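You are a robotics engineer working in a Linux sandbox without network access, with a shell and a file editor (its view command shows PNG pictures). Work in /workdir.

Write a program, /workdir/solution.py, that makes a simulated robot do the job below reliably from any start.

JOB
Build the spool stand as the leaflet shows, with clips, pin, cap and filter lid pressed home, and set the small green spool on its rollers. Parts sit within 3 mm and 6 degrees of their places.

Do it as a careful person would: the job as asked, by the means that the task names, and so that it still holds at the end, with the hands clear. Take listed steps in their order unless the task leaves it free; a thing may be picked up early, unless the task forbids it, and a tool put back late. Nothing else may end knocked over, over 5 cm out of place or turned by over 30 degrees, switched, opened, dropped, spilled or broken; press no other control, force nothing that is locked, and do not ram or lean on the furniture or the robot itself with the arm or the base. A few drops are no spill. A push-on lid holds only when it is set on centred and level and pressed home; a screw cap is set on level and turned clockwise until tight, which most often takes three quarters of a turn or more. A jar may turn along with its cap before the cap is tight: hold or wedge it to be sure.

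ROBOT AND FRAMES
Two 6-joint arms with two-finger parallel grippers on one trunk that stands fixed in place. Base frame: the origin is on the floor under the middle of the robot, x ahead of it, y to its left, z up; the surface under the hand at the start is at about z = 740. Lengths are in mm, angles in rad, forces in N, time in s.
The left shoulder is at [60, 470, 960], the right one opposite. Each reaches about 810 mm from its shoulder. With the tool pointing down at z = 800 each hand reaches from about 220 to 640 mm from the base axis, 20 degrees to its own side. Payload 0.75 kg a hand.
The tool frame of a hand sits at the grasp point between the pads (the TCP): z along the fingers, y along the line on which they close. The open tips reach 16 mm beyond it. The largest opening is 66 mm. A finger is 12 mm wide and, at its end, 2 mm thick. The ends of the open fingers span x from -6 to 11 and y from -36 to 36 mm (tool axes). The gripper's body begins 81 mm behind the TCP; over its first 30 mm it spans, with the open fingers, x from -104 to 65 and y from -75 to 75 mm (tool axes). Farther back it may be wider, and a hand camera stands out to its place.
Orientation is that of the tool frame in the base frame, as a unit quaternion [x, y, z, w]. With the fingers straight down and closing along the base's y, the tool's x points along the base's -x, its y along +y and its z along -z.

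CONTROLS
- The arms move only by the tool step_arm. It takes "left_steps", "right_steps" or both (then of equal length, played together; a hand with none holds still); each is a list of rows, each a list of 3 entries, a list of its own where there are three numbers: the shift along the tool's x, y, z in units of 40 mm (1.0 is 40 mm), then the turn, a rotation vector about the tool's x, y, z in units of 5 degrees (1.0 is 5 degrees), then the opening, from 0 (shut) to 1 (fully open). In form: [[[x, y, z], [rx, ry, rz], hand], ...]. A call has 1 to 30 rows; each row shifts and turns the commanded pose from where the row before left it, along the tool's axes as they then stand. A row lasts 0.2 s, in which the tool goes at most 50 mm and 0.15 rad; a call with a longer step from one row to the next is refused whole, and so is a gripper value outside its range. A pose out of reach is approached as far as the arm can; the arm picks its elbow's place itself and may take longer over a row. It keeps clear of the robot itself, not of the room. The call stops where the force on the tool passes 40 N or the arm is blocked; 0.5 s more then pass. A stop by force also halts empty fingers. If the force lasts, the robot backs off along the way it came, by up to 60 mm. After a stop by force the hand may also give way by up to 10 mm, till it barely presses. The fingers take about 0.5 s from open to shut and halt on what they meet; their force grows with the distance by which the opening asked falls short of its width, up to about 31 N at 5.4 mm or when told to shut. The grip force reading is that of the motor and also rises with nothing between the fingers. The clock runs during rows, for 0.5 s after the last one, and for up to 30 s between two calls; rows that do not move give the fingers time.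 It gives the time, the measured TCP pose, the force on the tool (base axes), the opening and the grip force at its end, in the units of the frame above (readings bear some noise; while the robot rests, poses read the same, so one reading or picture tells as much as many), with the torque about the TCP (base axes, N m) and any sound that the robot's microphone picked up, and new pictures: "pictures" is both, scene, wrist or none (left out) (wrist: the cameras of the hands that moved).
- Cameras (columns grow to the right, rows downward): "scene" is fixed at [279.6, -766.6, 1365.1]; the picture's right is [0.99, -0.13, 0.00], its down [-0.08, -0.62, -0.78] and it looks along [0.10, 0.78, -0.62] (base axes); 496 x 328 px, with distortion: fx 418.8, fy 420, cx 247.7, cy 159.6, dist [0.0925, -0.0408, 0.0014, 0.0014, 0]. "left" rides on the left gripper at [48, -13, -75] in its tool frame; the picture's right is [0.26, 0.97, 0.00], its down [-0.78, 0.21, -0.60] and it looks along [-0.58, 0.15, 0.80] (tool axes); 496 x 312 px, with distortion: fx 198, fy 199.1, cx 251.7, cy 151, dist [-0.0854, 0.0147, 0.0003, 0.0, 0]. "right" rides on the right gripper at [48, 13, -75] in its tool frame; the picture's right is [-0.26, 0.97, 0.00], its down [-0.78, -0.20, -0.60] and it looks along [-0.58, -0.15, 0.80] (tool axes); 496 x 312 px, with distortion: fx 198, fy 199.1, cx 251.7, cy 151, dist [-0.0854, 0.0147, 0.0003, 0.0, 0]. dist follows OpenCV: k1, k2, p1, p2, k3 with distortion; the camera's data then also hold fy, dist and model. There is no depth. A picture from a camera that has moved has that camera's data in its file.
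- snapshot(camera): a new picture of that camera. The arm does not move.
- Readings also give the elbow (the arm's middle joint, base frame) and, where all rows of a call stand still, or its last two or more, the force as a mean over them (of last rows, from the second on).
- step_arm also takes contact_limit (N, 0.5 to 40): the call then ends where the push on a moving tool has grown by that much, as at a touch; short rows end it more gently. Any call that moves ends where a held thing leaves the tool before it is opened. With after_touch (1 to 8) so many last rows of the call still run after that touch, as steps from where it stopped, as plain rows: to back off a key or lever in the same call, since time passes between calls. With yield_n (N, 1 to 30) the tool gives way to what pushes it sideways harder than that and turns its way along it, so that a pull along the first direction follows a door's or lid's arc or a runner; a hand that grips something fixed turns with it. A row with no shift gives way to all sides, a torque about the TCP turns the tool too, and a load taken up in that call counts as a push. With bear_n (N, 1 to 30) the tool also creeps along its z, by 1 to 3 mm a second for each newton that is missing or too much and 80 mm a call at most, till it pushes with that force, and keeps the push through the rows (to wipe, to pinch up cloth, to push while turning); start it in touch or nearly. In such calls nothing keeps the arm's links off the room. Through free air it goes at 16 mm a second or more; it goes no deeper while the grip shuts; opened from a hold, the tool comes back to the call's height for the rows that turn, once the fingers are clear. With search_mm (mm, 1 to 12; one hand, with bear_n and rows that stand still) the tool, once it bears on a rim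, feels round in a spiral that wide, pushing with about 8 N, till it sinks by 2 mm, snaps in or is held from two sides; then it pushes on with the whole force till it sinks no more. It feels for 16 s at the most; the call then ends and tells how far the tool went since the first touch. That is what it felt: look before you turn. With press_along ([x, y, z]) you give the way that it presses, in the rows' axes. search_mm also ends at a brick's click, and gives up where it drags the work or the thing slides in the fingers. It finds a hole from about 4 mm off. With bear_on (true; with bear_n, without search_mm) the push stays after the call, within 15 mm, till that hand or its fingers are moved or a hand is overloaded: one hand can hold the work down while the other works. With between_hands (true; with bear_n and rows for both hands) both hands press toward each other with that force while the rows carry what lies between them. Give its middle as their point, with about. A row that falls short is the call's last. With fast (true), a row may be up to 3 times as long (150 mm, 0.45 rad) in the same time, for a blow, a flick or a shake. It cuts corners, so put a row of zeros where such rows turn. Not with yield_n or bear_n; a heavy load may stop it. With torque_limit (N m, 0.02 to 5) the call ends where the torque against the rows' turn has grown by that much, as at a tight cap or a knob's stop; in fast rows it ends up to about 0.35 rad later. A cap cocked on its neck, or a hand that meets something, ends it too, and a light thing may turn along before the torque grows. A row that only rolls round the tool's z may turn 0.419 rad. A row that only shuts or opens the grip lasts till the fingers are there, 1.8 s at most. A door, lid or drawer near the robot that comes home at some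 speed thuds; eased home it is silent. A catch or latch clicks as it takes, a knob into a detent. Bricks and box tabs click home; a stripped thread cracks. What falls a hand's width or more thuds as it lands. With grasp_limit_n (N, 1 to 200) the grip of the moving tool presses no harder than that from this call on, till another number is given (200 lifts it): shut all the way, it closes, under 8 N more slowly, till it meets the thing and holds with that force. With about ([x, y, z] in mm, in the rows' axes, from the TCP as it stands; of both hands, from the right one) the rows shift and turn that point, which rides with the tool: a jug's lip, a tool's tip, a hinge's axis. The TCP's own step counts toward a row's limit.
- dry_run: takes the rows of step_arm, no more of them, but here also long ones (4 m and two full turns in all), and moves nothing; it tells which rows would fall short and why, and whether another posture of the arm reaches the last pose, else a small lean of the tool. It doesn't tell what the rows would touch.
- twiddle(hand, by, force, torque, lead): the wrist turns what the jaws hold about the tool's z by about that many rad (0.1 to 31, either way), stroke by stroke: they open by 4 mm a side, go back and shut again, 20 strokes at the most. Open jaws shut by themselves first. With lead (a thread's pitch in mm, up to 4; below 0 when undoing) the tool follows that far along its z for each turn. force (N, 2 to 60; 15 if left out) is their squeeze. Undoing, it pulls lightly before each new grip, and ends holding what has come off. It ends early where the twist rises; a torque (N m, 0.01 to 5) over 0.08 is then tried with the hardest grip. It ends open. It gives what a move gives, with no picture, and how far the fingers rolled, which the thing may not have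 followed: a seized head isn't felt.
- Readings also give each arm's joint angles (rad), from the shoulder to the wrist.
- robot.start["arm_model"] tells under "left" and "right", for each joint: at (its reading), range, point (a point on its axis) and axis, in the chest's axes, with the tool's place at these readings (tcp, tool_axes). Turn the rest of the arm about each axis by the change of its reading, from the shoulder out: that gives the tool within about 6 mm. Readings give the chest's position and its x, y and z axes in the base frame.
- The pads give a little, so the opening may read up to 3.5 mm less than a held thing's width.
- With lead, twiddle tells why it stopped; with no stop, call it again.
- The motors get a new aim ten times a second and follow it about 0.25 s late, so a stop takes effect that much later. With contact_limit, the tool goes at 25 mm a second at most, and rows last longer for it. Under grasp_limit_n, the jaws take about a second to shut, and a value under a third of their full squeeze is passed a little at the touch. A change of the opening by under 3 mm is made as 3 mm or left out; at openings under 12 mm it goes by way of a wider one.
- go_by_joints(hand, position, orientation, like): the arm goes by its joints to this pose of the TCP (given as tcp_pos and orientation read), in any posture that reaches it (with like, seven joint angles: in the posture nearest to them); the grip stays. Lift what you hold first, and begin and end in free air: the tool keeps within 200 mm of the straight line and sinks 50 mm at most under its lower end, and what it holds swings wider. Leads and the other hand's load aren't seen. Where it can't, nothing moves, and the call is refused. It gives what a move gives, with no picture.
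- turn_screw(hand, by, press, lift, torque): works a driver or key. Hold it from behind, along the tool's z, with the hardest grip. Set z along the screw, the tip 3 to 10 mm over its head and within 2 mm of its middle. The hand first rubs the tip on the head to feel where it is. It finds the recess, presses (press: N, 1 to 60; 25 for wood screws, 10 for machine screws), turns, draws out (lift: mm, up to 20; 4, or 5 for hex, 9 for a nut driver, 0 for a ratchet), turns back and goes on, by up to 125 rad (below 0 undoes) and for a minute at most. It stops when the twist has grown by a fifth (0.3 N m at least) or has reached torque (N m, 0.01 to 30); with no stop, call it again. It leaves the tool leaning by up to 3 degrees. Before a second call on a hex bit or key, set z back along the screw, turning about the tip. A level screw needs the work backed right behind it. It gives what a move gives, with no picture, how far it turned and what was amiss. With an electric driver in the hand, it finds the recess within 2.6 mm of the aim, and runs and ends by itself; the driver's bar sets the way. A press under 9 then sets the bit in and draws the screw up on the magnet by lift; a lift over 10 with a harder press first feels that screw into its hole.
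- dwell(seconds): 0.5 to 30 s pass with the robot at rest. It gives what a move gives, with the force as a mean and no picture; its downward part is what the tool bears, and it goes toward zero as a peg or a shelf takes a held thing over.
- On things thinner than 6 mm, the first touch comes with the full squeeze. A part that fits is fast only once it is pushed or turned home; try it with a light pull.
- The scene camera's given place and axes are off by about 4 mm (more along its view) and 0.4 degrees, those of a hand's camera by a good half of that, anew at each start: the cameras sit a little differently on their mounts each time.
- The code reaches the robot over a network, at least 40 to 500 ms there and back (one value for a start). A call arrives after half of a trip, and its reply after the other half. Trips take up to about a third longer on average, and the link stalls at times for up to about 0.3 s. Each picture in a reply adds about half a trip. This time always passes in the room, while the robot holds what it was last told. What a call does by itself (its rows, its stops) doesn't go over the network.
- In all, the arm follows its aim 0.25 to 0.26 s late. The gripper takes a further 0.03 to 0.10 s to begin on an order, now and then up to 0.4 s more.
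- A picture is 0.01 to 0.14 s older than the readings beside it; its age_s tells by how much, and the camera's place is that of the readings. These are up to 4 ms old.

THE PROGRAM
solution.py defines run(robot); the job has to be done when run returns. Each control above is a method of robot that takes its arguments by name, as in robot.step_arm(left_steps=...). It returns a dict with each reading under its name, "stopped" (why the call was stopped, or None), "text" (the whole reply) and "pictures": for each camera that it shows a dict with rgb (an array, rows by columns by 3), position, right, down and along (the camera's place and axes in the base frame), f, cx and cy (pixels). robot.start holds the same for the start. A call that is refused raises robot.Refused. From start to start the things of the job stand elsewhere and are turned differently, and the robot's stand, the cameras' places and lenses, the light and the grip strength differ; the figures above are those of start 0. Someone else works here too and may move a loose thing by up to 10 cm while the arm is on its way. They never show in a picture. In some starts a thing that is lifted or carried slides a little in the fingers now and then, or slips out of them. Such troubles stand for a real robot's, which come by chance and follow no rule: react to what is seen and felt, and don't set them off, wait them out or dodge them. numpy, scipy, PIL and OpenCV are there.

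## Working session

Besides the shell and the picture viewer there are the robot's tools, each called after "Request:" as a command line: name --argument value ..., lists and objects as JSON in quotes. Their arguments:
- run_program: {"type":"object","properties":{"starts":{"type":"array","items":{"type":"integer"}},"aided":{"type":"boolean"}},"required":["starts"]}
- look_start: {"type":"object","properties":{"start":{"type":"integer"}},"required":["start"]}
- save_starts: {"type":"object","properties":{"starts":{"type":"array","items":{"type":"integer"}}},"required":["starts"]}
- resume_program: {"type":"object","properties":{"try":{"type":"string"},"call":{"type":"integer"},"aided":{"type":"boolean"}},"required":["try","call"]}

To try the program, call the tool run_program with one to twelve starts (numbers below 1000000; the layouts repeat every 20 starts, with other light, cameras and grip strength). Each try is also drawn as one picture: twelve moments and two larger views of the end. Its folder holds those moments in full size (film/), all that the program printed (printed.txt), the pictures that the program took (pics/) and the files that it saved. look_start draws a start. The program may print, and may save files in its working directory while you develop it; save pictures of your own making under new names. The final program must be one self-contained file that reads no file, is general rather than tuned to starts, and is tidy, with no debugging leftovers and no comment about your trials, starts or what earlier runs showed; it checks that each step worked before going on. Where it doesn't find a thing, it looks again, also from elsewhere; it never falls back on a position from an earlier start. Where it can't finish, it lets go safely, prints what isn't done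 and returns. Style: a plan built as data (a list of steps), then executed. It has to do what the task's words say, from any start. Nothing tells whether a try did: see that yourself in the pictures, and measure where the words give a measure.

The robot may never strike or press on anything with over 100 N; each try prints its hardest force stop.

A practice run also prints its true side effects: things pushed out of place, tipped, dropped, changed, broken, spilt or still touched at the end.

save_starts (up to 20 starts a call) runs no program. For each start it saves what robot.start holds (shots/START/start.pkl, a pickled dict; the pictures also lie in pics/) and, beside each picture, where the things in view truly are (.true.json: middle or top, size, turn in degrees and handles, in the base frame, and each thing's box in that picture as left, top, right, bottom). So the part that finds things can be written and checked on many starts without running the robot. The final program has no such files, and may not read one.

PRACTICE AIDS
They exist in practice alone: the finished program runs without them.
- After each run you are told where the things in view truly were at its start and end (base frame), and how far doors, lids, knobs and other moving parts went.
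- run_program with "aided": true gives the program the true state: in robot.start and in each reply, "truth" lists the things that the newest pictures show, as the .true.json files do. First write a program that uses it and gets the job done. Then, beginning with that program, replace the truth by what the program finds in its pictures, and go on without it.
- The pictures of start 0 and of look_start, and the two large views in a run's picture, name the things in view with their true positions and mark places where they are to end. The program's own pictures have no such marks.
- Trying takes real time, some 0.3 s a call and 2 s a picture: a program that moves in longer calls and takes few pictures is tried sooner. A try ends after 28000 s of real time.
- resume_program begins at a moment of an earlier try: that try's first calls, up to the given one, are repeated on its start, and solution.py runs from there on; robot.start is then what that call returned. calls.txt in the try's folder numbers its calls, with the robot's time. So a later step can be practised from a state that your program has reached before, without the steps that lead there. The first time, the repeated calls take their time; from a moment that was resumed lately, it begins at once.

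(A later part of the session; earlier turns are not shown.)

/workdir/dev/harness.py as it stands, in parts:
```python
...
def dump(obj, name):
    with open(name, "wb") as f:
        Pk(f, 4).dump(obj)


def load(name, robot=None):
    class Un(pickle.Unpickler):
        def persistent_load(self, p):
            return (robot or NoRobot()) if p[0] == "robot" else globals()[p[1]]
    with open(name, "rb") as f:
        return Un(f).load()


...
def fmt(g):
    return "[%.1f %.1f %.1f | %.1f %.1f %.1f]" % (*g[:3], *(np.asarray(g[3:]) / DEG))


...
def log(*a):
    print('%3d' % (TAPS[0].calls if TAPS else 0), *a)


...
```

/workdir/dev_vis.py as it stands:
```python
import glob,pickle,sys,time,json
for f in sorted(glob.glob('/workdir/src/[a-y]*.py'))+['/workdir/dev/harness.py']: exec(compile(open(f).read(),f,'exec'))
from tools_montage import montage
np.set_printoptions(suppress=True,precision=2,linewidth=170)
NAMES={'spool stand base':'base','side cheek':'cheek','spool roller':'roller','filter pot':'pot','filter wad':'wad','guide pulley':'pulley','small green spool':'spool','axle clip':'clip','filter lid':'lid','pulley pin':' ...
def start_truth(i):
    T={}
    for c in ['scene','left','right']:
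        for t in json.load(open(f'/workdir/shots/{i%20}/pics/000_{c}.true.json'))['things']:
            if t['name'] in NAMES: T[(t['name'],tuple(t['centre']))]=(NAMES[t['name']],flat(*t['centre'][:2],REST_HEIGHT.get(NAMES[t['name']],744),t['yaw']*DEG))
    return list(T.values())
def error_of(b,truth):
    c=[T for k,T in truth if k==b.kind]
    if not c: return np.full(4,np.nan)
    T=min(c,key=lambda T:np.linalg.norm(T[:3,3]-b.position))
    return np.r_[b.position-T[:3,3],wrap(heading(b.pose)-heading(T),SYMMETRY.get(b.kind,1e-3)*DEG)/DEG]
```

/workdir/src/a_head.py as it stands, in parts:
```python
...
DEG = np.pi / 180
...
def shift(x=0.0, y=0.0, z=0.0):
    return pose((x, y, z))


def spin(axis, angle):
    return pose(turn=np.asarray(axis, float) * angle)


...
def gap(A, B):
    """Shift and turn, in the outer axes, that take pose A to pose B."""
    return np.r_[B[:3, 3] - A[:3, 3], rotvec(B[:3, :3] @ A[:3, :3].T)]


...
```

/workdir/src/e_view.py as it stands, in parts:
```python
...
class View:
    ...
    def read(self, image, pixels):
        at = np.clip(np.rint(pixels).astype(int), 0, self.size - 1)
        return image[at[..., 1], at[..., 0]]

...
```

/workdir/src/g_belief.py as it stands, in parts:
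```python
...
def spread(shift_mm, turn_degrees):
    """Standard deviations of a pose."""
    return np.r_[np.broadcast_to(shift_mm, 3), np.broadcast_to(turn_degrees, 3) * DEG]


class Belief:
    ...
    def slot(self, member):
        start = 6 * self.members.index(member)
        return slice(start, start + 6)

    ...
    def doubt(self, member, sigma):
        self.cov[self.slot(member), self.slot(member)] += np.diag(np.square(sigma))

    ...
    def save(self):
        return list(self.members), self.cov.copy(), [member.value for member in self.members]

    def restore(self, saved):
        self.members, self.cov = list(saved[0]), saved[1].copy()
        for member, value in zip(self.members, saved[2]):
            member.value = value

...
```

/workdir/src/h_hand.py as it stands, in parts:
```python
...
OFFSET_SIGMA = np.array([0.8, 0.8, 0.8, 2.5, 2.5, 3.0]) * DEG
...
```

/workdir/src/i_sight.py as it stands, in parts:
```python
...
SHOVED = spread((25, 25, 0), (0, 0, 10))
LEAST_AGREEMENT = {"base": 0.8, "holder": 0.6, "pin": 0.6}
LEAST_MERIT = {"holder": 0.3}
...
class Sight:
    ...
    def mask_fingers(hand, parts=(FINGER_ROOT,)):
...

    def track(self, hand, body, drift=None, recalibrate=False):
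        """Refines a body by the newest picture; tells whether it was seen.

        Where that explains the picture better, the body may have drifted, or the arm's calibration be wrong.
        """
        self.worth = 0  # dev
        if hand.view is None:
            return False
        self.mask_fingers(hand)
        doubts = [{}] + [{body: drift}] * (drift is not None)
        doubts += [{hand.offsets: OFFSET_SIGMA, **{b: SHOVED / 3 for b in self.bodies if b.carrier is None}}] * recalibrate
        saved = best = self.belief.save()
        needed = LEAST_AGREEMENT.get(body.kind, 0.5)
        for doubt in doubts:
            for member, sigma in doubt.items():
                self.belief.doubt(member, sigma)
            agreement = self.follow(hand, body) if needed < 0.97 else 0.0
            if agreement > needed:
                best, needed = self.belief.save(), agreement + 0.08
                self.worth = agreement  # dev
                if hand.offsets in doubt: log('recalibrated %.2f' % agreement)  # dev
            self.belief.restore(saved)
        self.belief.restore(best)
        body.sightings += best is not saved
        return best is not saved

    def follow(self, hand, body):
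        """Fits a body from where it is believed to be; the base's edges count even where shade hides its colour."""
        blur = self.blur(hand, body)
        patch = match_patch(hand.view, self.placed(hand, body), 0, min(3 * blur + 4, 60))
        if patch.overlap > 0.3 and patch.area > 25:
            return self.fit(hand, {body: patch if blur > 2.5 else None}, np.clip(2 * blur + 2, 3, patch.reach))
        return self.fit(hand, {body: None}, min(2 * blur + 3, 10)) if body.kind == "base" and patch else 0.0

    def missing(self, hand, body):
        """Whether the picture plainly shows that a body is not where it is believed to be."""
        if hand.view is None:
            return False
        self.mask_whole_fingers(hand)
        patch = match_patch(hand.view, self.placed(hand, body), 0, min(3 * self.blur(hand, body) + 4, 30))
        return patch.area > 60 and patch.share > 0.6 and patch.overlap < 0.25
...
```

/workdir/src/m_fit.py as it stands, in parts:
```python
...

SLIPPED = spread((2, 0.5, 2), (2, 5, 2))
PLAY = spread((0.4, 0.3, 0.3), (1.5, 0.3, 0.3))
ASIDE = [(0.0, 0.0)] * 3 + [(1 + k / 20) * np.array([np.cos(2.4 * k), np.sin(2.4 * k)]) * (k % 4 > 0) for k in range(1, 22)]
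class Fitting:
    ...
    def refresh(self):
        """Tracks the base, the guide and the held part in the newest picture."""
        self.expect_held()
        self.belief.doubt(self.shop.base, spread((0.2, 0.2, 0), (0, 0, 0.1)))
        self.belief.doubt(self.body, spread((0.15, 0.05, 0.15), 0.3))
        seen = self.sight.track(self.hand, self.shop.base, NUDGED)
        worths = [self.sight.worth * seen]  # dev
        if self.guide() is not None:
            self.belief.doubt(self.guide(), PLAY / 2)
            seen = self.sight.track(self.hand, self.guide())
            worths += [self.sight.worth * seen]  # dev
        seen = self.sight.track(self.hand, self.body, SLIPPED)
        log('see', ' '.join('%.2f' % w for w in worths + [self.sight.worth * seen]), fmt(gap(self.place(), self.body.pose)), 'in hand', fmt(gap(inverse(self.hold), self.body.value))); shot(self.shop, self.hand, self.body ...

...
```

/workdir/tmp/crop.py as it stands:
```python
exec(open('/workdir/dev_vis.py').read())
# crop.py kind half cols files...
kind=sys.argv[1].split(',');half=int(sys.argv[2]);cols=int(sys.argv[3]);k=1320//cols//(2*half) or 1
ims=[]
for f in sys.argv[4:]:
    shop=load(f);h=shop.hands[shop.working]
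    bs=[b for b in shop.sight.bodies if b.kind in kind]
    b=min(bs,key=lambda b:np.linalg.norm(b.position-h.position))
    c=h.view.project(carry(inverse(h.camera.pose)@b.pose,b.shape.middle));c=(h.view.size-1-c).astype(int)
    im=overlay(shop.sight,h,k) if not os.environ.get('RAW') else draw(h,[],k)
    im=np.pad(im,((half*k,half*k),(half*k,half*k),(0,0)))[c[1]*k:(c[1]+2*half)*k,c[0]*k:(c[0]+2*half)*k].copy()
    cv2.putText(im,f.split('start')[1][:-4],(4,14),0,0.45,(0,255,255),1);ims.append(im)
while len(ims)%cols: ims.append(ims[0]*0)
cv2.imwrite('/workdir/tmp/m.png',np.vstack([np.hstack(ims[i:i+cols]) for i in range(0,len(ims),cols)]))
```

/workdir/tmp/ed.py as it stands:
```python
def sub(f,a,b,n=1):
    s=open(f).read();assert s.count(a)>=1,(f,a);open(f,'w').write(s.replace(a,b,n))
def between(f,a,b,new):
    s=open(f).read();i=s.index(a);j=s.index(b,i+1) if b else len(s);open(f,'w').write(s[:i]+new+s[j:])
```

View /workdir/tmp/m.png

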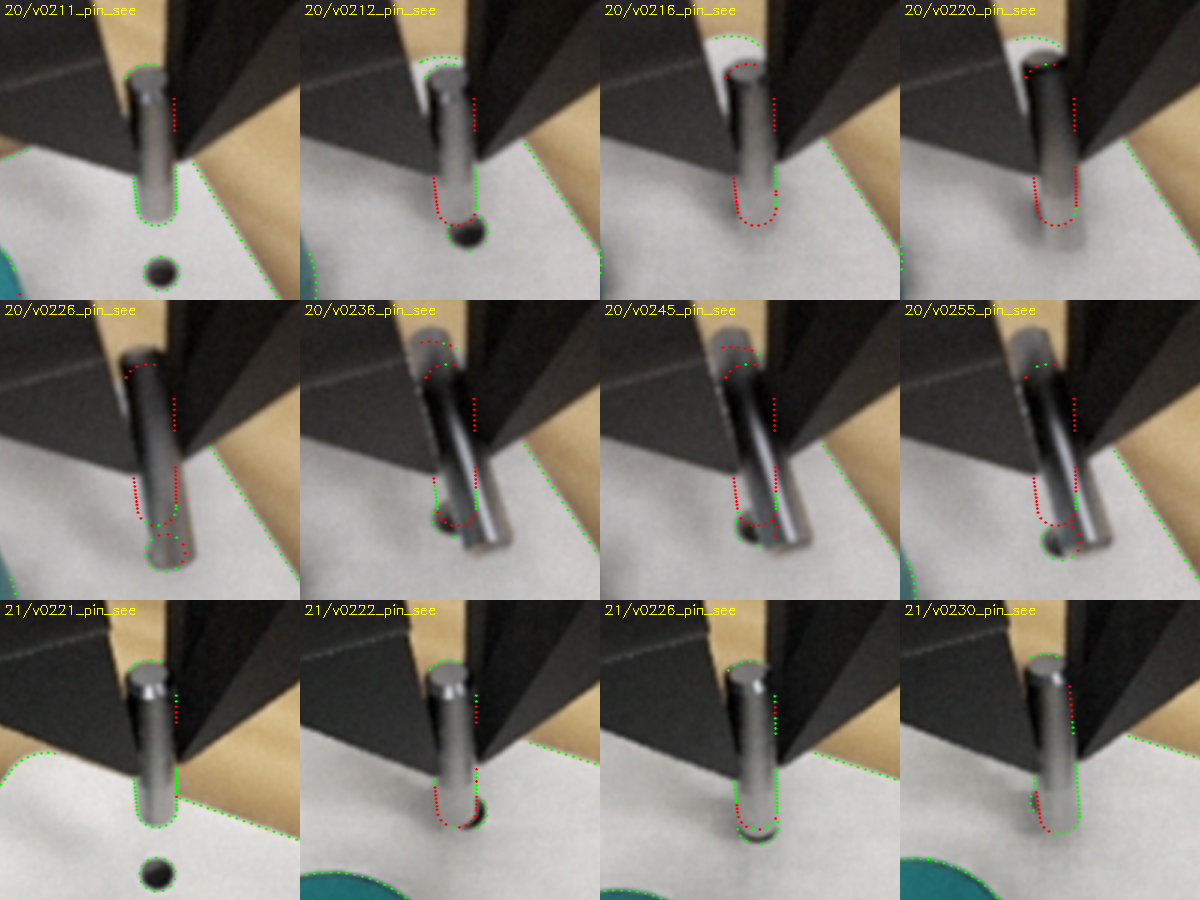

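```bash
cd /workdir && cat dev/e10.py; ls runs | tail -22; grep -v '^$' runs/025*/printed.txt | head -60 | cut -c1-170
```

```text
EDGE = np.array([0, 12.5, 0, 2.5, 3.5, 4]) * 1e-3


def trim(self, goal, sink, rows=2, share=1.0):
    T = self.pose
    J = adjoint(shift(*-T[:3, 3])) @ joint_twists(self.side, self.joints + self.offsets.value)
    g = gap(T, goal)
    use = [1, 3, 4, 5] if sink else [3, 4, 5]
    rowsel = [0, 1, 2, 5] if sink else [0, 1, 5]
    error = np.zeros(6)
    error[use] = np.linalg.solve(J[np.ix_(rowsel, use)], g[rowsel])
    now = joints_for(self.side, self.command)
    fr = EDGE.copy(); fr[1] = self.drag[1, 1]
    edge = self.joints + self.drag[:, 0] + share * np.sign(error) * fr
    lead = np.where(error * (now - edge) > 0, now, edge)
    new = np.where(np.abs(error) > 1.5e-3, lead + error, now)
    new[[0, 2]] = (self.joints + self.drag[:, 0])[[0, 2]]
    self.send([tool_pose(self.side, now + (new - now) * (k + 1) / rows) for k in range(rows)] + [tool_pose(self.side, new)])


def run(robot):
    robot = Tap(robot)
    shop = Shop(robot)
    hand = shop.use('left')
    rng = np.random.default_rng(1)
    for trial in range(14):
        home = shift(400 + 30 * rng.normal(), 30 + 20 * rng.normal(), 830) @ downward(rng.uniform(-2, 0.5), rng.choice([0, 0, 0.2]))
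        shop.travel(hand, raised(home, 30), 860)
        hand.go(raised(home, 8), speed=60)
        out = [gap(raised(home, 8), hand.pose)]
        for z, sink in ((8, 0), (8, 0), (8, 0), (3, 1), (3, 0), (-4, 1)):
            trim(hand, raised(home, z), sink, share=(1, 0.5)[trial % 2])
            out.append(gap(raised(home, z), hand.pose))
        log(trial % 2, ' '.join('%.1f/%.1f' % (np.hypot(*g[:2]), g[2]) for g in out), 'tilt %.1f' % (np.hypot(*out[-1][3:5]) / DEG))
    log(hand.drag.T * 1e3)
    finish(shop)
023_start23
023_start24
023_start25
023_start26
023_start27
023_start28
023_start29
023_start30
023_start31
024_start23
024_start27
025_start27
026_start20
026_start21
026_start23
026_start24
026_start26
026_start27
tmp_start
tmp_start25
tmp_start29
tmp_start31
 13 0 1.5/-2.0 0.2/-4.9 1.0/-4.9 1.0/-5.0 2.0/-0.6 0.1/-0.5 0.8/-2.0 tilt 0.4
 21 1 1.4/-0.7 1.4/-1.6 1.8/-1.0 0.9/-1.1 0.9/1.7 0.6/0.9 1.1/1.9 tilt 0.8
 29 0 2.1/7.1 0.8/6.5 0.5/5.8 1.5/5.4 2.3/3.6 0.7/0.5 1.9/-0.2 tilt 0.1
 37 1 1.6/-3.1 0.5/-2.8 3.1/-0.3 1.0/-0.7 0.7/4.1 0.9/3.4 1.0/-1.6 tilt 1.4
 45 0 2.3/3.8 1.7/0.5 0.6/1.4 1.0/1.4 0.6/0.9 1.2/-0.1 0.9/-1.3 tilt 0.7
 53 1 1.8/-3.5 1.7/-6.2 2.0/-6.4 0.9/-6.3 2.1/-0.8 1.0/0.9 3.9/5.7 tilt 1.2
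 61 0 0.8/-1.1 0.2/-2.9 0.1/-2.9 0.0/-3.0 0.8/-1.3 0.8/-1.1 0.9/-0.9 tilt 1.0
 69 1 0.8/-1.8 0.6/-2.8 0.6/-2.9 1.0/-3.5 1.0/1.4 1.1/-0.0 2.0/0.0 tilt 1.0
 77 0 1.3/-0.3 1.3/-1.5 0.4/-2.6 1.9/-4.4 1.0/0.2 2.2/-2.8 0.2/-1.3 tilt 0.1
 85 1 1.7/1.4 0.2/0.2 0.6/-0.9 0.2/-2.6 0.8/-0.5 0.4/-2.5 1.8/2.6 tilt 1.2
 93 0 0.8/-2.7 1.4/-4.1 0.7/-4.3 0.4/-6.9 1.8/-1.5 1.1/-1.3 0.1/-1.4 tilt 0.1
101 1 2.0/2.2 1.2/-1.1 1.2/-2.3 1.4/-0.4 2.8/1.5 1.1/4.9 3.1/1.7 tilt 0.6
109 0 2.4/2.3 1.2/1.6 0.7/1.6 0.7/1.5 1.0/1.2 2.0/-0.7 1.8/3.0 tilt 0.4
117 1 1.7/-2.8 1.4/-3.5 0.4/-3.5 0.6/-3.7 1.0/1.2 0.5/0.7 0.4/0.8 tilt 1.0
117 [[  3.9 -24.3 -12.9   0.8   2.7  -4.1]
 [  1.3  15.    9.3   0.9   2.3   3.2]]
.
```

```bash
cd /workdir && grep -l "== pin" runs/0[12]*/printed.txt; for f in $(grep -l "== pin" runs/0{1,20,21,22}*/printed.txt); do echo "## $f"; awk '/== pin/{f=1} /== pulley/{exit} f{print; n++} n>24{exit}' $f | cut -c1-260; done; for s in 21 26; do echo "## $s"; awk '/== pin/{f=1} /== pulley/{exit} f{print}' runs/026_start$s/printed.txt | cut -c1-150; done
```

```text
runs/020_start2/printed.txt
runs/021_start5/printed.txt
runs/022_start20/printed.txt
runs/022_start24/printed.txt
runs/022_start27/printed.txt
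runs/026_start20/printed.txt
runs/026_start21/printed.txt
runs/026_start23/printed.txt
runs/026_start24/printed.txt
runs/026_start26/printed.txt
runs/026_start27/printed.txt
## runs/020_start2/printed.txt
== pin call 222 price 5.2 lean 0/0
  seen False 0.90
  seen False 0.90 [0.4 1.8 1.5 | 0.0 0.4 -0.0]
  settled [-0.1 -0.7 0.5 | -0.1 -0.1 -0.1]
  shut 6.5 False 0.90 [-0.5 -0.8 0.4 | -0.2 0.0 -0.2]
  high 1/0.93 0/0.93 [-3.4 -0.7 46.9 | -0.2 0.3 0.1] F [0.5 0.  2.9] in hand [ 6.3 -0.5 37.9]
  low 1/0.94 0/0.94 [-1.6 1.2 16.7 | -0.1 0.0 0.4] F [2.4 5.3 2.8] in hand [ 6.3 -0.5 37.9]
  try [-0.1 2.2 12.7 | 0.3 0.1 0.1] [2.6 4.7 6.3] stops so far: 1, the hardest at 45 N
  try [1.0 1.6 12.3 | 0.2 -0.2 0.1] [5.2 5.9 9.6] stops so far: 1, the hardest at 45 N
  search [1.1 3.5 5.7 | 1.2 -0.5 -0.0] [-1.1 -0.5 10. ] the right tool went since the first touch: [0.6, 1.1, -6.6] / stops so far: 1, the hardest at 45 N / stopped in row 2 (right hand): it sank and bears again, or is held from two sides; the commanded pose i
  in 1/0.97 0/0.97 [1.2 3.9 5.7 | 1.2 -0.3 0.1] F [-13.2 -13.5  -1.6] in hand [ 6.3 -0.5 37.9]
  press 6 [1.2 3.7 5.6 | 1.2 -0.3 -0.0] [4.8 5.8 5.6] stops so far: 1, the hardest at 45 N
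  press 12 [1.3 3.7 5.6 | 1.1 -0.1 -0.0] [-10.3 -11.5   8.5] stops so far: 1, the hardest at 45 N
  press 18 [1.4 3.4 5.4 | 0.9 0.1 -0.2] [ -8.5 -12.   14.1] stops so far: 1, the hardest at 45 N
  press 24 [1.4 3.1 5.3 | 1.0 0.1 -0.4] [-1.5 -3.9 21.4] stops so far: 1, the hardest at 45 N
  press 30 [1.0 1.2 -2.7 | 0.3 0.4 -0.4] [-1.5 -3.1 18.9] heard: snap / stops so far: 1, the hardest at 45 N
  pressed 1/0.97 0/0.97 [0.5 1.7 -3.0 | 0.6 0.4 -0.3] F [ 2.7  4.8 -9.2] in hand [ 6.3 -0.5 37.9]
  left 1/0.95 0/0.95 [0.5 1.7 -2.9 | 0.6 0.4 -0.3] F [-0.7 -1.2 -5.1] in hand [101.    1.7 -16.9]
## runs/021_start5/printed.txt
206 == pin in its hole right price 27 lean 25/25
209 hover True 0.56 [-0.1 -0.0 -0.0 | -0.0 -0.0 0.2]
210 around True 0.60 [0.9 -0.3 -4.9 | -0.0 0.1 -1.0]
212 shut 6.6 33.5 True 0.65 [-0.2 -0.0 -0.6 | 0.0 0.1 -0.5]
214 see 0.99 0.00 [-1.8 -1.7 48.4 | -0.3 0.3 -0.5] in hand [0.4 0.1 0.4 | 0.1 0.0 0.4]
215 see 0.98 0.00 [-1.1 1.3 18.1 | 0.1 0.1 0.2] in hand [0.4 0.1 0.4 | 0.1 0.0 0.4]
216 try 0 [-0.5 1.7 12.8 | 0.4 0.1 0.2] [-4.  -4.6  8.6] 
218 see 1.00 0.00 [0.8 1.3 24.1 | 0.2 -0.2 0.1] in hand [0.4 0.1 0.4 | 0.1 0.0 0.4]
219 try 1 [-0.4 2.4 12.8 | 0.6 0.3 0.3] [-4.1 -4.2  9.7] 
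220 search [0.6 2.3 2.2 | 2.5 -0.6 0.2] [3.8 4.4 8.5] the right tool went since the first touch: [0.3, -1.2, -10.6] / stopped in row 2 (right hand): it sank and bears again, or is held from two sides; the commanded pose is now the measured one
221 in [1.1 2.6 5.8 | 0.7 -0.4 0.6] [-18.8 -20.8   1.5] 
222 press 8 [1.0 2.5 5.3 | 0.4 -0.3 0.6] [ -8.  -10.1   9.6] 
223 press 14 [1.0 2.5 5.2 | 0.4 -0.3 -0.2] [ -9.9 -11.1  14.7] 
224 press 20 [1.0 2.5 4.7 | 0.4 -0.4 -0.0] [-9.2 -9.3 18.8] 
225 press 25 [0.4 0.2 -3.2 | -0.3 0.1 0.1] [-7.3 -7.1 18. ] heard: snap
228 left False 0.00 [0.0 0.1 -3.2 | -0.3 0.2 -0.1] snapped
## runs/022_start20/printed.txt
284 == pin in its hole right price 13 lean 10/10
285 hover True 0.62 [-0.1 0.2 0.0 | -0.0 -0.0 2.0]
286 around True 0.69 [1.0 1.5 1.7 | 0.4 -0.3 0.5]
290 shut 0.0 17.7 False 0.14 [-1.0 -0.5 0.2 | -0.1 -0.0 0.3]
292 forget pin [ 509.9 -162.5  743.8]
pin in its hole, attempt 1: the part is not in the fingers
pin in its hole, attempt 2: the part is nowhere to be seen
Giving up: the part is nowhere to be seen. Not done: pin in its hole, pulley on the pin, cap on the pin, spool on the rollers.

















## runs/022_start24/printed.txt
216 == pin in its hole right price 5 lean 0/0
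217 hover True 0.43 [0.7 0.6 -0.1 | 0.0 -0.0 2.9]
218 around True 0.42 [2.1 0.2 2.2 | 0.1 -0.3 2.0]
220 shut 6.4 33.0 True 0.63 [-0.1 -0.2 -0.4 | -0.1 0.1 3.1]
222 see 0.99 0.00 [1.0 2.0 45.7 | -0.1 -0.0 0.3] in hand [0.3 -0.4 0.4 | 0.0 0.1 -3.1]
223 see 0.94 0.00 [-0.5 0.1 23.9 | 0.0 -0.2 0.0] in hand [0.3 -0.4 0.4 | 0.0 0.1 -3.1]
224 try [0.9 1.7 14.3 | 0.7 -0.5 0.1] [-1.   0.3 12. ] 
226 see 0.96 0.00 [0.5 0.5 20.5 | 0.0 -0.2 -0.2] in hand [0.3 -0.4 0.4 | 0.0 0.1 -3.1]
227 try [1.4 1.4 14.1 | 0.4 -0.5 0.0] [-5.7 -3.6  9.8] 
228 search [-5.6 -7.4 6.8 | 0.1 -0.0 0.0] [ 0.1  0.6 10.3] the right tool went since the first touch: [-6.6, -8.8, -7.5] / stopped in row 2 (right ha
230 forget pin [ 371.1 -151.1  753. ]
pin in its hole, attempt 1: the part is not in the fingers
258 found cheek [ 283.1 -271.7  744. ] 0.35
266 forget base [368.4 -42.6 760.1]
271 found holder [446.6 314.7 744. ] 0.37
271 found holder [383.9 316.7 744. ] 0.34
Traceback (most recent call last):
  File "solution.py", line 1849, in run
    carry_out(shop, undone[0], sum(step.part is undone[0].part for step in undone))
    ~~~~~~~~~^^^^^^^^^^^^^^^^^^^^^^^^^^^^^^^^^^^^^^^^^^^^^^^^^^^^^^^^^^^^^^^^^^^^^^
  File "solution.py", line 1831, in carry_out
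## runs/022_start27/printed.txt
294 == pin in its hole right price 6 lean 0/0
295 hover True 0.67 [0.4 -0.2 -0.0 | -0.0 -0.0 -2.7]
296 around True 0.43 [-0.3 -4.9 -2.2 | -0.3 0.1 2.1]
298 shut 6.6 33.2 True 0.72 [2.7 1.6 0.7 | 0.3 0.2 -1.3]
300 see 0.99 0.00 [-0.3 -1.6 52.3 | -0.1 -0.1 -0.1] in hand [-3.1 0.3 -0.7 | -0.4 -0.0 1.3]
301 see 0.93 0.00 [0.6 1.1 17.4 | 0.1 0.1 0.1] in hand [-3.1 0.3 -0.7 | -0.4 -0.0 1.3]
302 try [1.2 1.4 14.2 | 0.2 -0.2 -0.2] [ 3.2  3.1 10.4] 
304 see 0.87 0.00 [1.0 1.9 21.8 | 0.3 -0.1 -0.2] in hand [-3.1 0.3 -0.7 | -0.4 -0.0 1.3]
305 aim [0.6 0.0 16.6 | 0.0 -0.3 -0.0]
306 try [0.8 0.2 14.1 | 0.0 -0.3 0.0] [-11.  -10.3   9.5] 
307 search [-0.8 -0.7 8.2 | 0.4 -0.5 0.1] [ 0.4 -0.1 10.3] the right tool went since the first touch: [-1.7, -1.3, -5.9]
308 press 0 [2.5 2.1 6.9 | 0.7 -0.9 -0.4] [-9.8 -9.8 13.8] 
309 press 8 [3.2 2.8 6.0 | 0.6 -1.2 0.2] [-1.6 -2.3 19.9] 
310 press 14 [3.6 3.2 5.7 | 0.6 -1.5 0.5] [10.7  8.6 23.9] 
311 press 20 [3.8 3.4 5.8 | 0.7 -1.7 0.2] [ 4.1  2.9 28.4] 
312 press 26 [3.8 3.4 5.5 | 0.6 -1.8 0.4] [-5.4 -4.4 33.9] 
313 press 32 [3.9 3.5 5.5 | 0.3 -2.0 0.9] [ 0.4 -0.3 38.5] 
315 see 0.96 0.00 [2.1 2.2 6.2 | 0.4 -0.8 0.2] in hand [-3.1 0.3 -0.7 | -0.4 -0.0 1.3]
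316 aim [2.0 2.1 6.2 | 0.4 -0.8 0.2]
317 aim [2.0 2.1 6.2 | 0.4 -0.8 0.2]
318 aim [2.0 2.1 6.2 | 0.4 -0.8 0.2]
319 press 0 [2.2 2.3 6.0 | 0.4 -0.7 0.1] [ 1.1  0.1 14.4] 
320 press 8 [2.3 2.4 5.9 | 0.5 -1.1 0.2] [-5.8 -6.2 21.5] 
321 press 14 [2.5 2.7 5.8 | 0.4 -1.1 0.4] [ 0.7 -0.3 28.6] 
322 press 20 [2.9 2.9 5.7 | 0.3 -1.2 0.3] [ 7.8  5.9 32.2] 
## 21
215 == pin in its hole right price 14 lean 10/10
216 hover True 0.83 [-4.0 -1.6 -0.0 | -0.0 -0.0 0.1]
217 around True 0.92 [-1.1 1.0 -5.4 | -0.1 0.3 -0.2]
219 shut 6.5 32.8 True 0.91 [0.9 -0.7 0.7 | 0.2 0.0 0.7]
221 see 1.00 0.85 [-0.8 -0.8 44.3 | 0.5 -1.5 0.4] in hand [-0.7 -0.4 -0.4 | 0.3 -1.5 -1.1]
222 see 1.00 0.00 [-2.5 1.1 17.6 | -0.3 0.1 0.4] in hand [-0.7 -0.4 -0.4 | 0.3 -1.5 -1.1]
223 try 10 [-0.4 2.9 13.6 | 0.4 -0.1 0.1] [1.  3.5 9. ] 
224 try 10 [2.1 4.2 13.7 | 0.8 -0.6 0.0] [ 6.9 10.5 12. ] 
226 see 1.00 0.74 [0.3 0.1 18.5 | -0.7 -0.0 0.0] in hand [-0.7 -0.5 -0.6 | 0.7 -1.0 -1.1]
227 try 10 [0.9 2.1 14.7 | 0.0 -0.2 0.2] [ 8.9 11.1 -0.5] 
228 try 10 [1.4 2.3 13.0 | 0.5 -0.4 -0.0] [-0.6 -0.7  9.8] 
230 see 1.00 0.63 [-4.4 -4.0 16.5 | -4.7 4.9 0.2] in hand [1.5 -0.5 -0.1 | 1.2 4.9 -1.3]
231 try 10 [1.3 0.7 9.5 | -0.1 -0.0 -0.1] [12.  12.7 -0.7] 
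232 try 8 [1.3 0.8 9.2 | 0.0 -0.1 0.0] [-2.9 -3.   3.7] 
233 try 8 [3.1 2.3 8.4 | 0.4 -0.6 0.0] [2.7 2.7 8.7] 
234 press 2 [3.3 2.5 8.1 | 0.6 -0.6 0.1] [-4.8 -6.6 11.7] 
235 press 8 [4.1 3.0 6.7 | 0.7 -0.6 -0.5] [ -7.  -10.   14.7] 
236 press 14 [4.3 3.1 6.4 | 0.6 -0.6 -0.2] [-7.4 -9.5 19.6] 
237 press 20 [4.2 3.1 5.4 | 0.7 -0.5 -0.2] [ -7.9 -10.9  22. ] 
238 press 26 [1.3 1.1 -6.2 | 0.2 0.2 -0.1] [11.  10.6 21.2] heard: snap
241 left True 0.77 [1.8 1.5 -5.3 | 1.1 2.0 -0.1] snapped
## 26
206 == pin in its hole right price 23 lean 20/20
207 hover True 0.81 [-3.4 1.1 0.0 | 0.0 0.0 -0.0]
208 around True 0.94 [-1.3 0.4 -1.2 | 0.2 0.1 -0.3]
210 shut 6.8 30.1 True 0.79 [0.7 -0.4 -1.3 | -0.7 0.1 0.9]
212 see 1.00 0.85 [-1.1 0.6 45.7 | 0.9 -1.0 0.3] in hand [-0.2 -0.5 1.4 | 0.4 -0.8 -1.3]
213 see 1.00 0.62 [-1.4 -1.2 16.2 | -0.2 -2.3 0.3] in hand [1.6 -0.8 2.5 | 2.3 -2.1 -1.9]
214 try 10 [-0.7 1.0 12.2 | 0.3 0.1 -0.0] [-16.5 -15.8   6.2] 
215 try 10 [0.7 2.5 11.9 | 0.6 -0.2 0.4] [0.7 1.7 9.2] 
217 see 0.99 0.00 [-2.5 -2.0 15.4 | -0.3 0.6 0.2] in hand [1.6 -0.8 2.5 | 2.3 -2.1 -1.9]
218 try 10 [2.9 1.1 11.2 | 0.4 -0.6 -0.3] [12.9 11.   3.8] 
219 try 10 [2.4 2.3 8.7 | 0.7 -0.5 -0.2] [7.6 6.1 7.2] 
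220 try 8 [2.4 2.2 8.6 | 0.5 -0.7 -0.1] [-5.6 -4.4  1.6] 
221 try 8 [2.7 2.6 8.5 | 1.1 -0.5 -0.2] [9.5 7.1 6.6] 
222 press 2 [2.8 2.6 8.3 | 0.8 -0.5 -0.2] [-7.5 -8.4  8.7] 
223 press 8 [3.4 3.1 8.1 | 0.8 -0.8 -0.2] [ 3.3  2.4 14.5] 
224 press 14 [3.7 3.7 7.6 | 1.0 -1.1 -0.1] [10.2 10.  18.6] 
225 press 20 [4.0 4.2 6.7 | 1.4 -1.3 -0.3] [-9.6 -8.4 19.7] 
226 press 26 [2.3 2.0 0.7 | 1.0 -1.0 -0.6] [16.5 14.7 21.7] 
227 press 32 [2.1 1.7 0.2 | 1.0 -0.9 -0.6] [14.8 13.9 21.5] right hand out of reach, approached as far as the arm can: row 1 (row 1: joint 2 at its en
229 see 1.00 0.00 [-1.4 -1.7 -4.0 | -0.9 0.8 0.8] in hand [1.6 -0.8 2.4 | 2.3 -2.1 -1.9]
230 press 2 [-1.2 -1.5 -4.1 | 0.2 -0.3 -0.3] [19.8 17.3 -5.9] 
231 press 8 [-1.2 -1.7 -4.0 | 0.1 -0.1 -0.2] [-6.7 -5.5  6.8] 
232 press 14 [-1.0 -1.8 -4.2 | 0.0 -0.2 -0.2] [ 2.   0.6 12.5] 
233 press 20 [-0.7 -1.6 -4.6 | 0.1 -0.1 -0.2] [ 3.   1.7 15.3] 
234 press 26 [-0.8 -1.8 -5.6 | -0.1 -0.1 -0.3] [ 5.8  5.6 20.1] 
235 press 32 [-1.1 -2.0 -8.5 | -0.1 -0.2 -0.1] [ 0.1  2.2 23.3] 
237 see 0.00 0.00 [-7.7 -8.0 0.4 | -1.7 1.5 -0.2] in hand [1.6 -0.8 2.4 | 2.3 -2.1 -1.9]
238 press 2 [-3.0 1.0 -2.2 | -0.1 -0.1 0.5] [-11.  -10.3  -3.3] 
239 press 8 [-2.5 0.3 -6.3 | -0.1 -0.1 0.2] [-1.4 -1.2 -2.4] 
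240 press 14 [-2.9 -0.8 -7.7 | -0.2 0.2 -0.1] [7.4 7.1 3.5] 
241 press 20 [-2.9 -0.9 -7.9 | -0.3 0.2 -0.3] [-8.9 -8.4  8.9] 
242 press 26 [-2.9 -1.0 -8.0 | -0.3 0.3 -0.2] [-1.6 -0.7 12.4] 
243 press 32 [-2.8 -1.1 -8.5 | -0.3 0.4 0.1] [-6.8 -5.8 13.3] heard: snap
246 left False 0.00 [-0.9 -2.2 -8.4 | -0.4 0.2 -0.0] snapped
```

```bash
cd /workdir && awk '/^ 88 == roller/{f=1} f{print; n++} n>22{exit}' runs/026_start27/printed.txt | cut -c1-150; python3 tmp/crop.py roller 100 3 $(ls runs/026_start27/*roller_see.pkl | sed -n 3,6p) $(ls runs/026_start21/*spool_see.pkl | head -1)  $(ls runs/026_start21/*spool_see.pkl | tail -1);  awk '/== spool/{f=1} f{print; n++} n>16{exit}' runs/026_start21/printed.txt | cut -c1-150; awk '/== spool/{f=1} f{print; n++} n>12{exit}' runs/026_start26/printed.txt | cut -c1-150
```

```text
 88 == roller in its notches left price 7 lean 0/5
 89 hover True 0.90 [3.8 0.7 0.0 | 0.0 -0.0 0.5]
 90 around True 0.84 [1.0 -0.6 -2.3 | 0.1 0.3 0.2]
 92 shut 20.7 33.2 True 0.86 [-0.3 -0.2 0.3 | -0.1 -0.2 -0.1]
 94 see 1.00 0.90 [-0.9 3.3 59.5 | 0.6 0.5 0.1] in hand [-0.0 0.1 -0.2 | -0.1 0.3 -0.0]
 95 see 1.00 0.90 [-4.8 -3.5 37.6 | -0.2 -0.1 -0.6] in hand [-0.0 0.1 -0.3 | -0.1 0.1 0.0]
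 96 try 28 [-0.7 -3.2 28.4 | -0.5 -0.2 0.1] [-8.7 13.3  5.8] 
 97 try 28 [-0.4 -3.6 25.1 | -0.6 -0.3 0.1] [ 2.6 -5.2  6.2] 
 98 try 19 [-0.1 -3.3 19.6 | -0.5 -0.2 0.1] [-6.1  6.9  7.4] 
 99 try 19 [0.2 -4.5 17.5 | -0.8 -0.4 -0.0] [-2.   2.8  8.9] 
100 try 11 [0.7 -4.7 11.9 | -0.8 -0.6 -0.0] [ 0.8 -2.8  6.9] 
101 try 11 [1.5 -4.4 6.8 | -0.7 -0.7 -0.0] [ 3.9 -7.1  8.5] 
102 try 2 [1.8 -4.9 6.5 | -0.8 -0.7 -0.0] [ 2.7 -6.7 13.1] 
103 try 2 [2.3 -6.2 6.7 | -1.1 -0.8 -0.1] [-1.6  1.2 14.5] 
105 see 1.00 0.00 [-1.5 -1.2 28.9 | 0.3 0.1 -0.2] in hand [-0.0 0.1 -0.3 | -0.1 0.1 0.0]
106 try 28 [-1.2 -2.2 28.2 | -0.1 0.2 -0.2] [  8.7 -13.2  -1.2] 
107 try 28 [-1.2 -1.9 23.1 | -0.3 0.0 -0.2] [  6.7 -12.5  -1.4] 
108 try 18 [-2.6 -0.6 11.3 | 0.4 0.3 -0.3] [-2.5  4.1  2.4] 
109 try 10 [-0.2 -1.6 6.7 | 0.0 -0.2 0.1] [ 1.9 -4.2  3.8] 
110 try 2 [0.6 -3.1 6.5 | -0.4 -0.3 0.1] [ 0.4 -3.  11.1] 
111 try 2 [1.6 -4.2 6.5 | -0.7 -0.5 0.1] [ 4.3 -6.4 15. ] 
113 see 1.00 0.00 [0.3 -2.8 43.0 | -0.4 -0.3 0.0] in hand [-0.0 0.1 -0.3 | -0.1 0.1 0.0]
114 try 28 [-1.3 0.6 19.4 | 0.5 0.4 -0.2] [-2.2  3.5  4. ] 
276 == spool on the rollers left price 4 lean 0/0
278 hover True 0.96 [0.1 0.4 -0.2 | 0.0 -0.0 -0.0]
279 around True 0.98 [-0.8 -0.1 -0.0 | 0.1 -0.0 0.2]
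281 shut 44.6 33.2 True 0.96 [-0.1 -0.6 0.9 | -0.3 0.0 0.1]
283 base unseen 0.00
291 found base [716.1 210.5 760. ] 0.91 0.71
292 base unseen 0.00
296 found pulley [482.8 -33.6 744. ] 0.81 0.65
299 found holder [401.8 427.9 744. ] 0.79 0.77
300 found base [383.8 -17.1 760. ] 1.00 0.76
301 base unseen 0.00
303 see 1.00 0.00 [-80.3 4.6 77.3 | 1.2 9.1 -21.4] in hand [-0.8 -0.3 -0.9 | 0.1 -0.3 -0.1]
304 see 0.00 0.00 [-20.3 -7.5 19.0 | -0.0 1.5 -1.9] in hand [-0.8 -0.3 -0.9 | 0.1 -0.3 -0.1]
305 try 2 [-17.4 -8.8 18.5 | -0.8 0.4 -1.7] [-7.9 -0.6 28. ] 
306 try 2 [-16.6 -8.8 18.1 | -1.3 0.0 -1.8] [-10.    4.1  29.5] 
308 see 0.00 0.00 [-6.8 -5.8 21.7 | -1.0 0.2 -0.6] in hand [-0.8 -0.3 -0.9 | 0.1 -0.3 -0.1]
309 try 2 [-5.3 -5.4 20.9 | -1.6 -0.3 -0.6] [-7.6 -2.8 30.5] 
292 == spool on the rollers left price 3 lean 0/0
294 hover True 0.94 [-1.4 0.5 0.1 | 0.0 -0.1 0.2]
295 around True 0.85 [0.5 0.4 -1.5 | 0.0 -0.2 0.0]
300 shut 44.9 29.6 True 0.93 [-0.7 0.0 0.6 | 0.0 -1.1 -0.1]
302 base unseen 0.00
304 base unseen 0.00
306 base unseen 0.00
307 see 1.00 0.94 [-62.3 49.6 57.9 | 7.7 8.1 -25.1] in hand [-0.0 0.1 -0.8 | -1.0 0.0 0.2]
308 see 0.00 0.93 [-5.0 0.2 11.2 | 0.3 0.4 -0.6] in hand [0.1 0.0 -0.8 | -0.9 0.0 0.1]
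309 try 2 [1.8 0.1 1.8 | -0.1 -0.1 0.3] [ 2.2 -3.   2.5] 
312 left True 1.00 [-1.1 -1.2 1.5 | 2.1 -0.2 -3.4] 
The spool stand is built and the spool is on its rollers.
.
```

View /workdir/tmp/m.png

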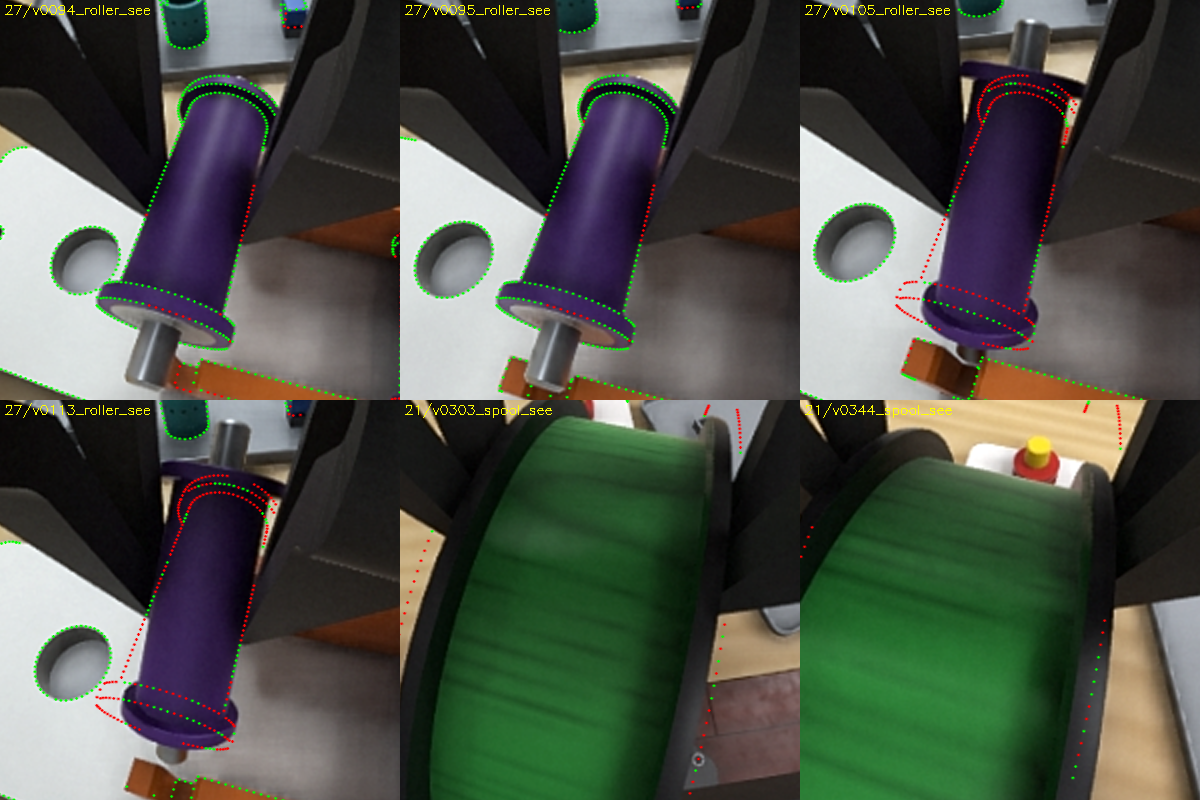

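```bash
cd /workdir && python3 - <<'E'
exec(open('tmp/ed.py').read())
sub('src/g_belief.py','''        self.cov[self.slot(member), self.slot(member)] += np.diag(np.square(sigma))''','''        """Adds uncertainty, given as standard deviations or as rows of independent shifts and turns."""
        rows = np.diag(sigma) if np.ndim(sigma) == 1 else sigma
        self.cov[self.slot(member), self.slot(member)] += rows.T @ rows''')
between('src/i_sight.py','    def track(self','    def follow(self','''    def track(self, hand, body, drift=None, recalibrate=False):
        """Refines a body by the newest picture; tells whether it was seen.

        Where that explains the picture better, the body may have drifted, or the arm's calibration be wrong.
        """
        doubts = [{}] + [{body: drift}] * (drift is not None)
        doubts += [{hand.offsets: OFFSET_SIGMA, **{b: SHOVED / 3 for b in self.bodies if b.carrier is None}}] * recalibrate
        return self.best_fit(hand, body, [(body.value, doubt) for doubt in doubts])

    def track_load(self, hand, body):
        """Tracks a held part, which may have slid or swung between the pads."""
        guesses = [(body.value, {})]
        for slide, swing in SLIPS:
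            T = shift(*PINCH) @ spin(Y, swing * DEG) @ shift(*-PINCH) @ body.value
            swung = np.r_[np.cross(Y, T[:3, 3] - PINCH), Y] * 5 * DEG
            guesses.append((T, {body: np.vstack([np.diag(spread((slide, 0.1, slide), 0.3)), swung])}))
        return self.best_fit(hand, body, guesses)

    def best_fit(self, hand, body, guesses):
        """Fits a body from each guess (pose and doubts) in turn; a later one has to agree clearly better."""
        self.worth = 0  # dev
        if hand.view is None:
            return False
        self.mask_fingers(hand)
        saved = best = self.belief.save()
        needed = LEAST_AGREEMENT.get(body.kind, 0.5)
        for body.value, doubts in guesses:
            for member, sigma in doubts.items():
                self.belief.doubt(member, sigma)
            agreement = self.follow(hand, body)
            if agreement > needed:
                best, needed = self.belief.save(), agreement + 0.08
                self.worth = agreement  # dev
                if hand.offsets in doubts: log('recalibrated %.2f' % agreement)  # dev
            self.belief.restore(saved)
            if needed > 0.95:
                break
        self.belief.restore(best)
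        body.sightings += best is not saved
        return best is not saved

''')
sub('src/i_sight.py','LEAST_AGREEMENT =','''PINCH = np.array([5.4, 0.0, 7.0])
SLIPS = [(1.5, 0)] + [(1.5, way * swing) for swing in (10, 20, 32, 45) for way in (1, -1)] + [(8, 0)]
LEAST_AGREEMENT =''')
sub('src/m_fit.py','SLIPPED = spread((2, 0.5, 2), (2, 5, 2))\n','')
sub('src/m_fit.py','self.sight.track(self.hand, self.body, SLIPPED)','self.sight.track_load(self.hand, self.body)')
sub('src/m_fit.py','spread((0.15, 0.05, 0.15), 0.3))','spread((0.15, 0.03, 0.15), (0.1, 0.3, 0.1)))')
E
cat > tmp/t7.py <<'E'
exec(open('/workdir/dev_vis.py').read())
out=[]
for f in sys.argv[1:]:
    shop=load(f);h=shop.hands[shop.working];b=[b for b in shop.sight.bodies if b.carrier is h][0];T=b.value;t=time.time()
    ok=shop.sight.track_load(h,b)
    print(f[5:],ok,'%.2f'%shop.sight.worth,fmt(gap(T,b.value)),'%.1fs'%(time.time()-t))
    o='tmp/c_start%s.pkl'%f.split('start')[1][:8].replace('/','_');dump(shop,o);out.append(o)
os.system('python3 tmp/crop.py %s %s 4 %s'%(b.kind,50 if b.kind=='pin' else 150,' '.join(out)))
E
python3 tmp/t7.py $(ls runs/026_start27/*roller_see.pkl | sed -n 4,6p) $(ls runs/026_start21/*spool_see.pkl | sed -n '1,3p;12p');python3 tmp/t7.py $(ls runs/026_start20/*pin_see.pkl | head -8)  $(ls runs/026_start23/*pin_see.pkl | head -8) 
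```

```text
026_start27/v0095_roller_see.pkl True 0.90 [0.0 -0.0 -0.0 | -0.0 0.0 -0.0] 0.1s
026_start27/v0105_roller_see.pkl True 0.90 [0.2 0.1 -2.3 | 1.1 -41.1 -0.1] 1.2s
026_start27/v0113_roller_see.pkl True 0.88 [0.2 0.0 -2.4 | 1.0 -40.5 -0.2] 0.9s
026_start21/v0303_spool_see.pkl True 0.82 [1.8 -0.5 4.9 | 0.5 2.2 0.1] 2.1s
026_start21/v0304_spool_see.pkl True 1.00 [1.7 -0.2 10.6 | 0.4 2.6 0.2] 3.0s
026_start21/v0308_spool_see.pkl False 0.00 [0.0 0.0 0.0 | 0.0 0.0 0.0] 3.0s
026_start21/v0344_spool_see.pkl True 0.52 [20.7 0.6 -2.9 | -2.2 31.4 4.1] 3.1s
026_start20/v0211_pin_see.pkl True 0.83 [-0.2 -0.1 -0.0 | 0.2 -0.4 -0.0] 0.6s
026_start20/v0212_pin_see.pkl False 0.00 [0.0 0.0 0.0 | 0.0 0.0 0.0] 0.6s
026_start20/v0216_pin_see.pkl True 0.65 [-13.4 0.0 -1.3 | 0.3 -19.5 0.3] 0.6s
026_start20/v0220_pin_see.pkl False 0.00 [0.0 0.0 0.0 | 0.0 0.0 0.0] 0.6s
026_start20/v0226_pin_see.pkl True 0.67 [11.4 -0.1 -4.6 | -0.0 21.8 0.2] 0.7s
026_start20/v0236_pin_see.pkl False 0.00 [0.0 0.0 0.0 | 0.0 0.0 0.0] 0.7s
026_start20/v0245_pin_see.pkl False 0.00 [0.0 0.0 0.0 | 0.0 0.0 0.0] 0.7s
026_start20/v0255_pin_see.pkl False 0.00 [0.0 0.0 0.0 | 0.0 0.0 0.0] 0.7s
026_start23/v0226_pin_see.pkl True 0.81 [-0.1 -0.0 -0.0 | 0.0 -0.2 -0.0] 0.6s
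026_start23/v0227_pin_see.pkl True 0.80 [-13.0 -0.0 -1.1 | 0.2 -20.8 0.2] 0.5s
026_start23/v0231_pin_see.pkl True 0.71 [2.2 0.1 16.9 | -0.3 -2.2 -0.0] 0.7s
026_start23/v0235_pin_see.pkl False 0.00 [0.0 0.0 0.0 | 0.0 0.0 0.0] 0.4s
026_start23/v0239_pin_see.pkl False 0.00 [0.0 0.0 0.0 | 0.0 0.0 0.0] 0.4s
026_start23/v0243_pin_see.pkl True 0.79 [-14.6 -0.0 -2.1 | -0.3 -23.1 -0.3] 0.5s
026_start23/v0247_pin_see.pkl True 0.62 [7.4 -0.3 -4.1 | 0.4 12.3 0.0] 0.5s
026_start23/v0252_pin_see.pkl True 0.74 [12.7 0.5 -3.6 | -0.1 28.2 -4.3] 0.5sTraceback (most recent call last):
  File "/workdir/tmp/crop.py", line 12, in <module>
    cv2.putText(im,f.split('start')[1][:-4],(4,14),0,0.45,(0,255,255),1);ims.append(im)
    ~~~~~~~~~~~^^^^^^^^^^^^^^^^^^^^^^^^^^^^^^^^^^^^^^^^^^^^^^^^^^^^^^^^^
cv2.error: OpenCV(4.12.0) :-1: error: (-5:Bad argument) in function 'putText'
> Overload resolution failed:
>  - Layout of the output array img is incompatible with cv::Mat
>  - Expected Ptr<cv::UMat> for argument 'img'
```

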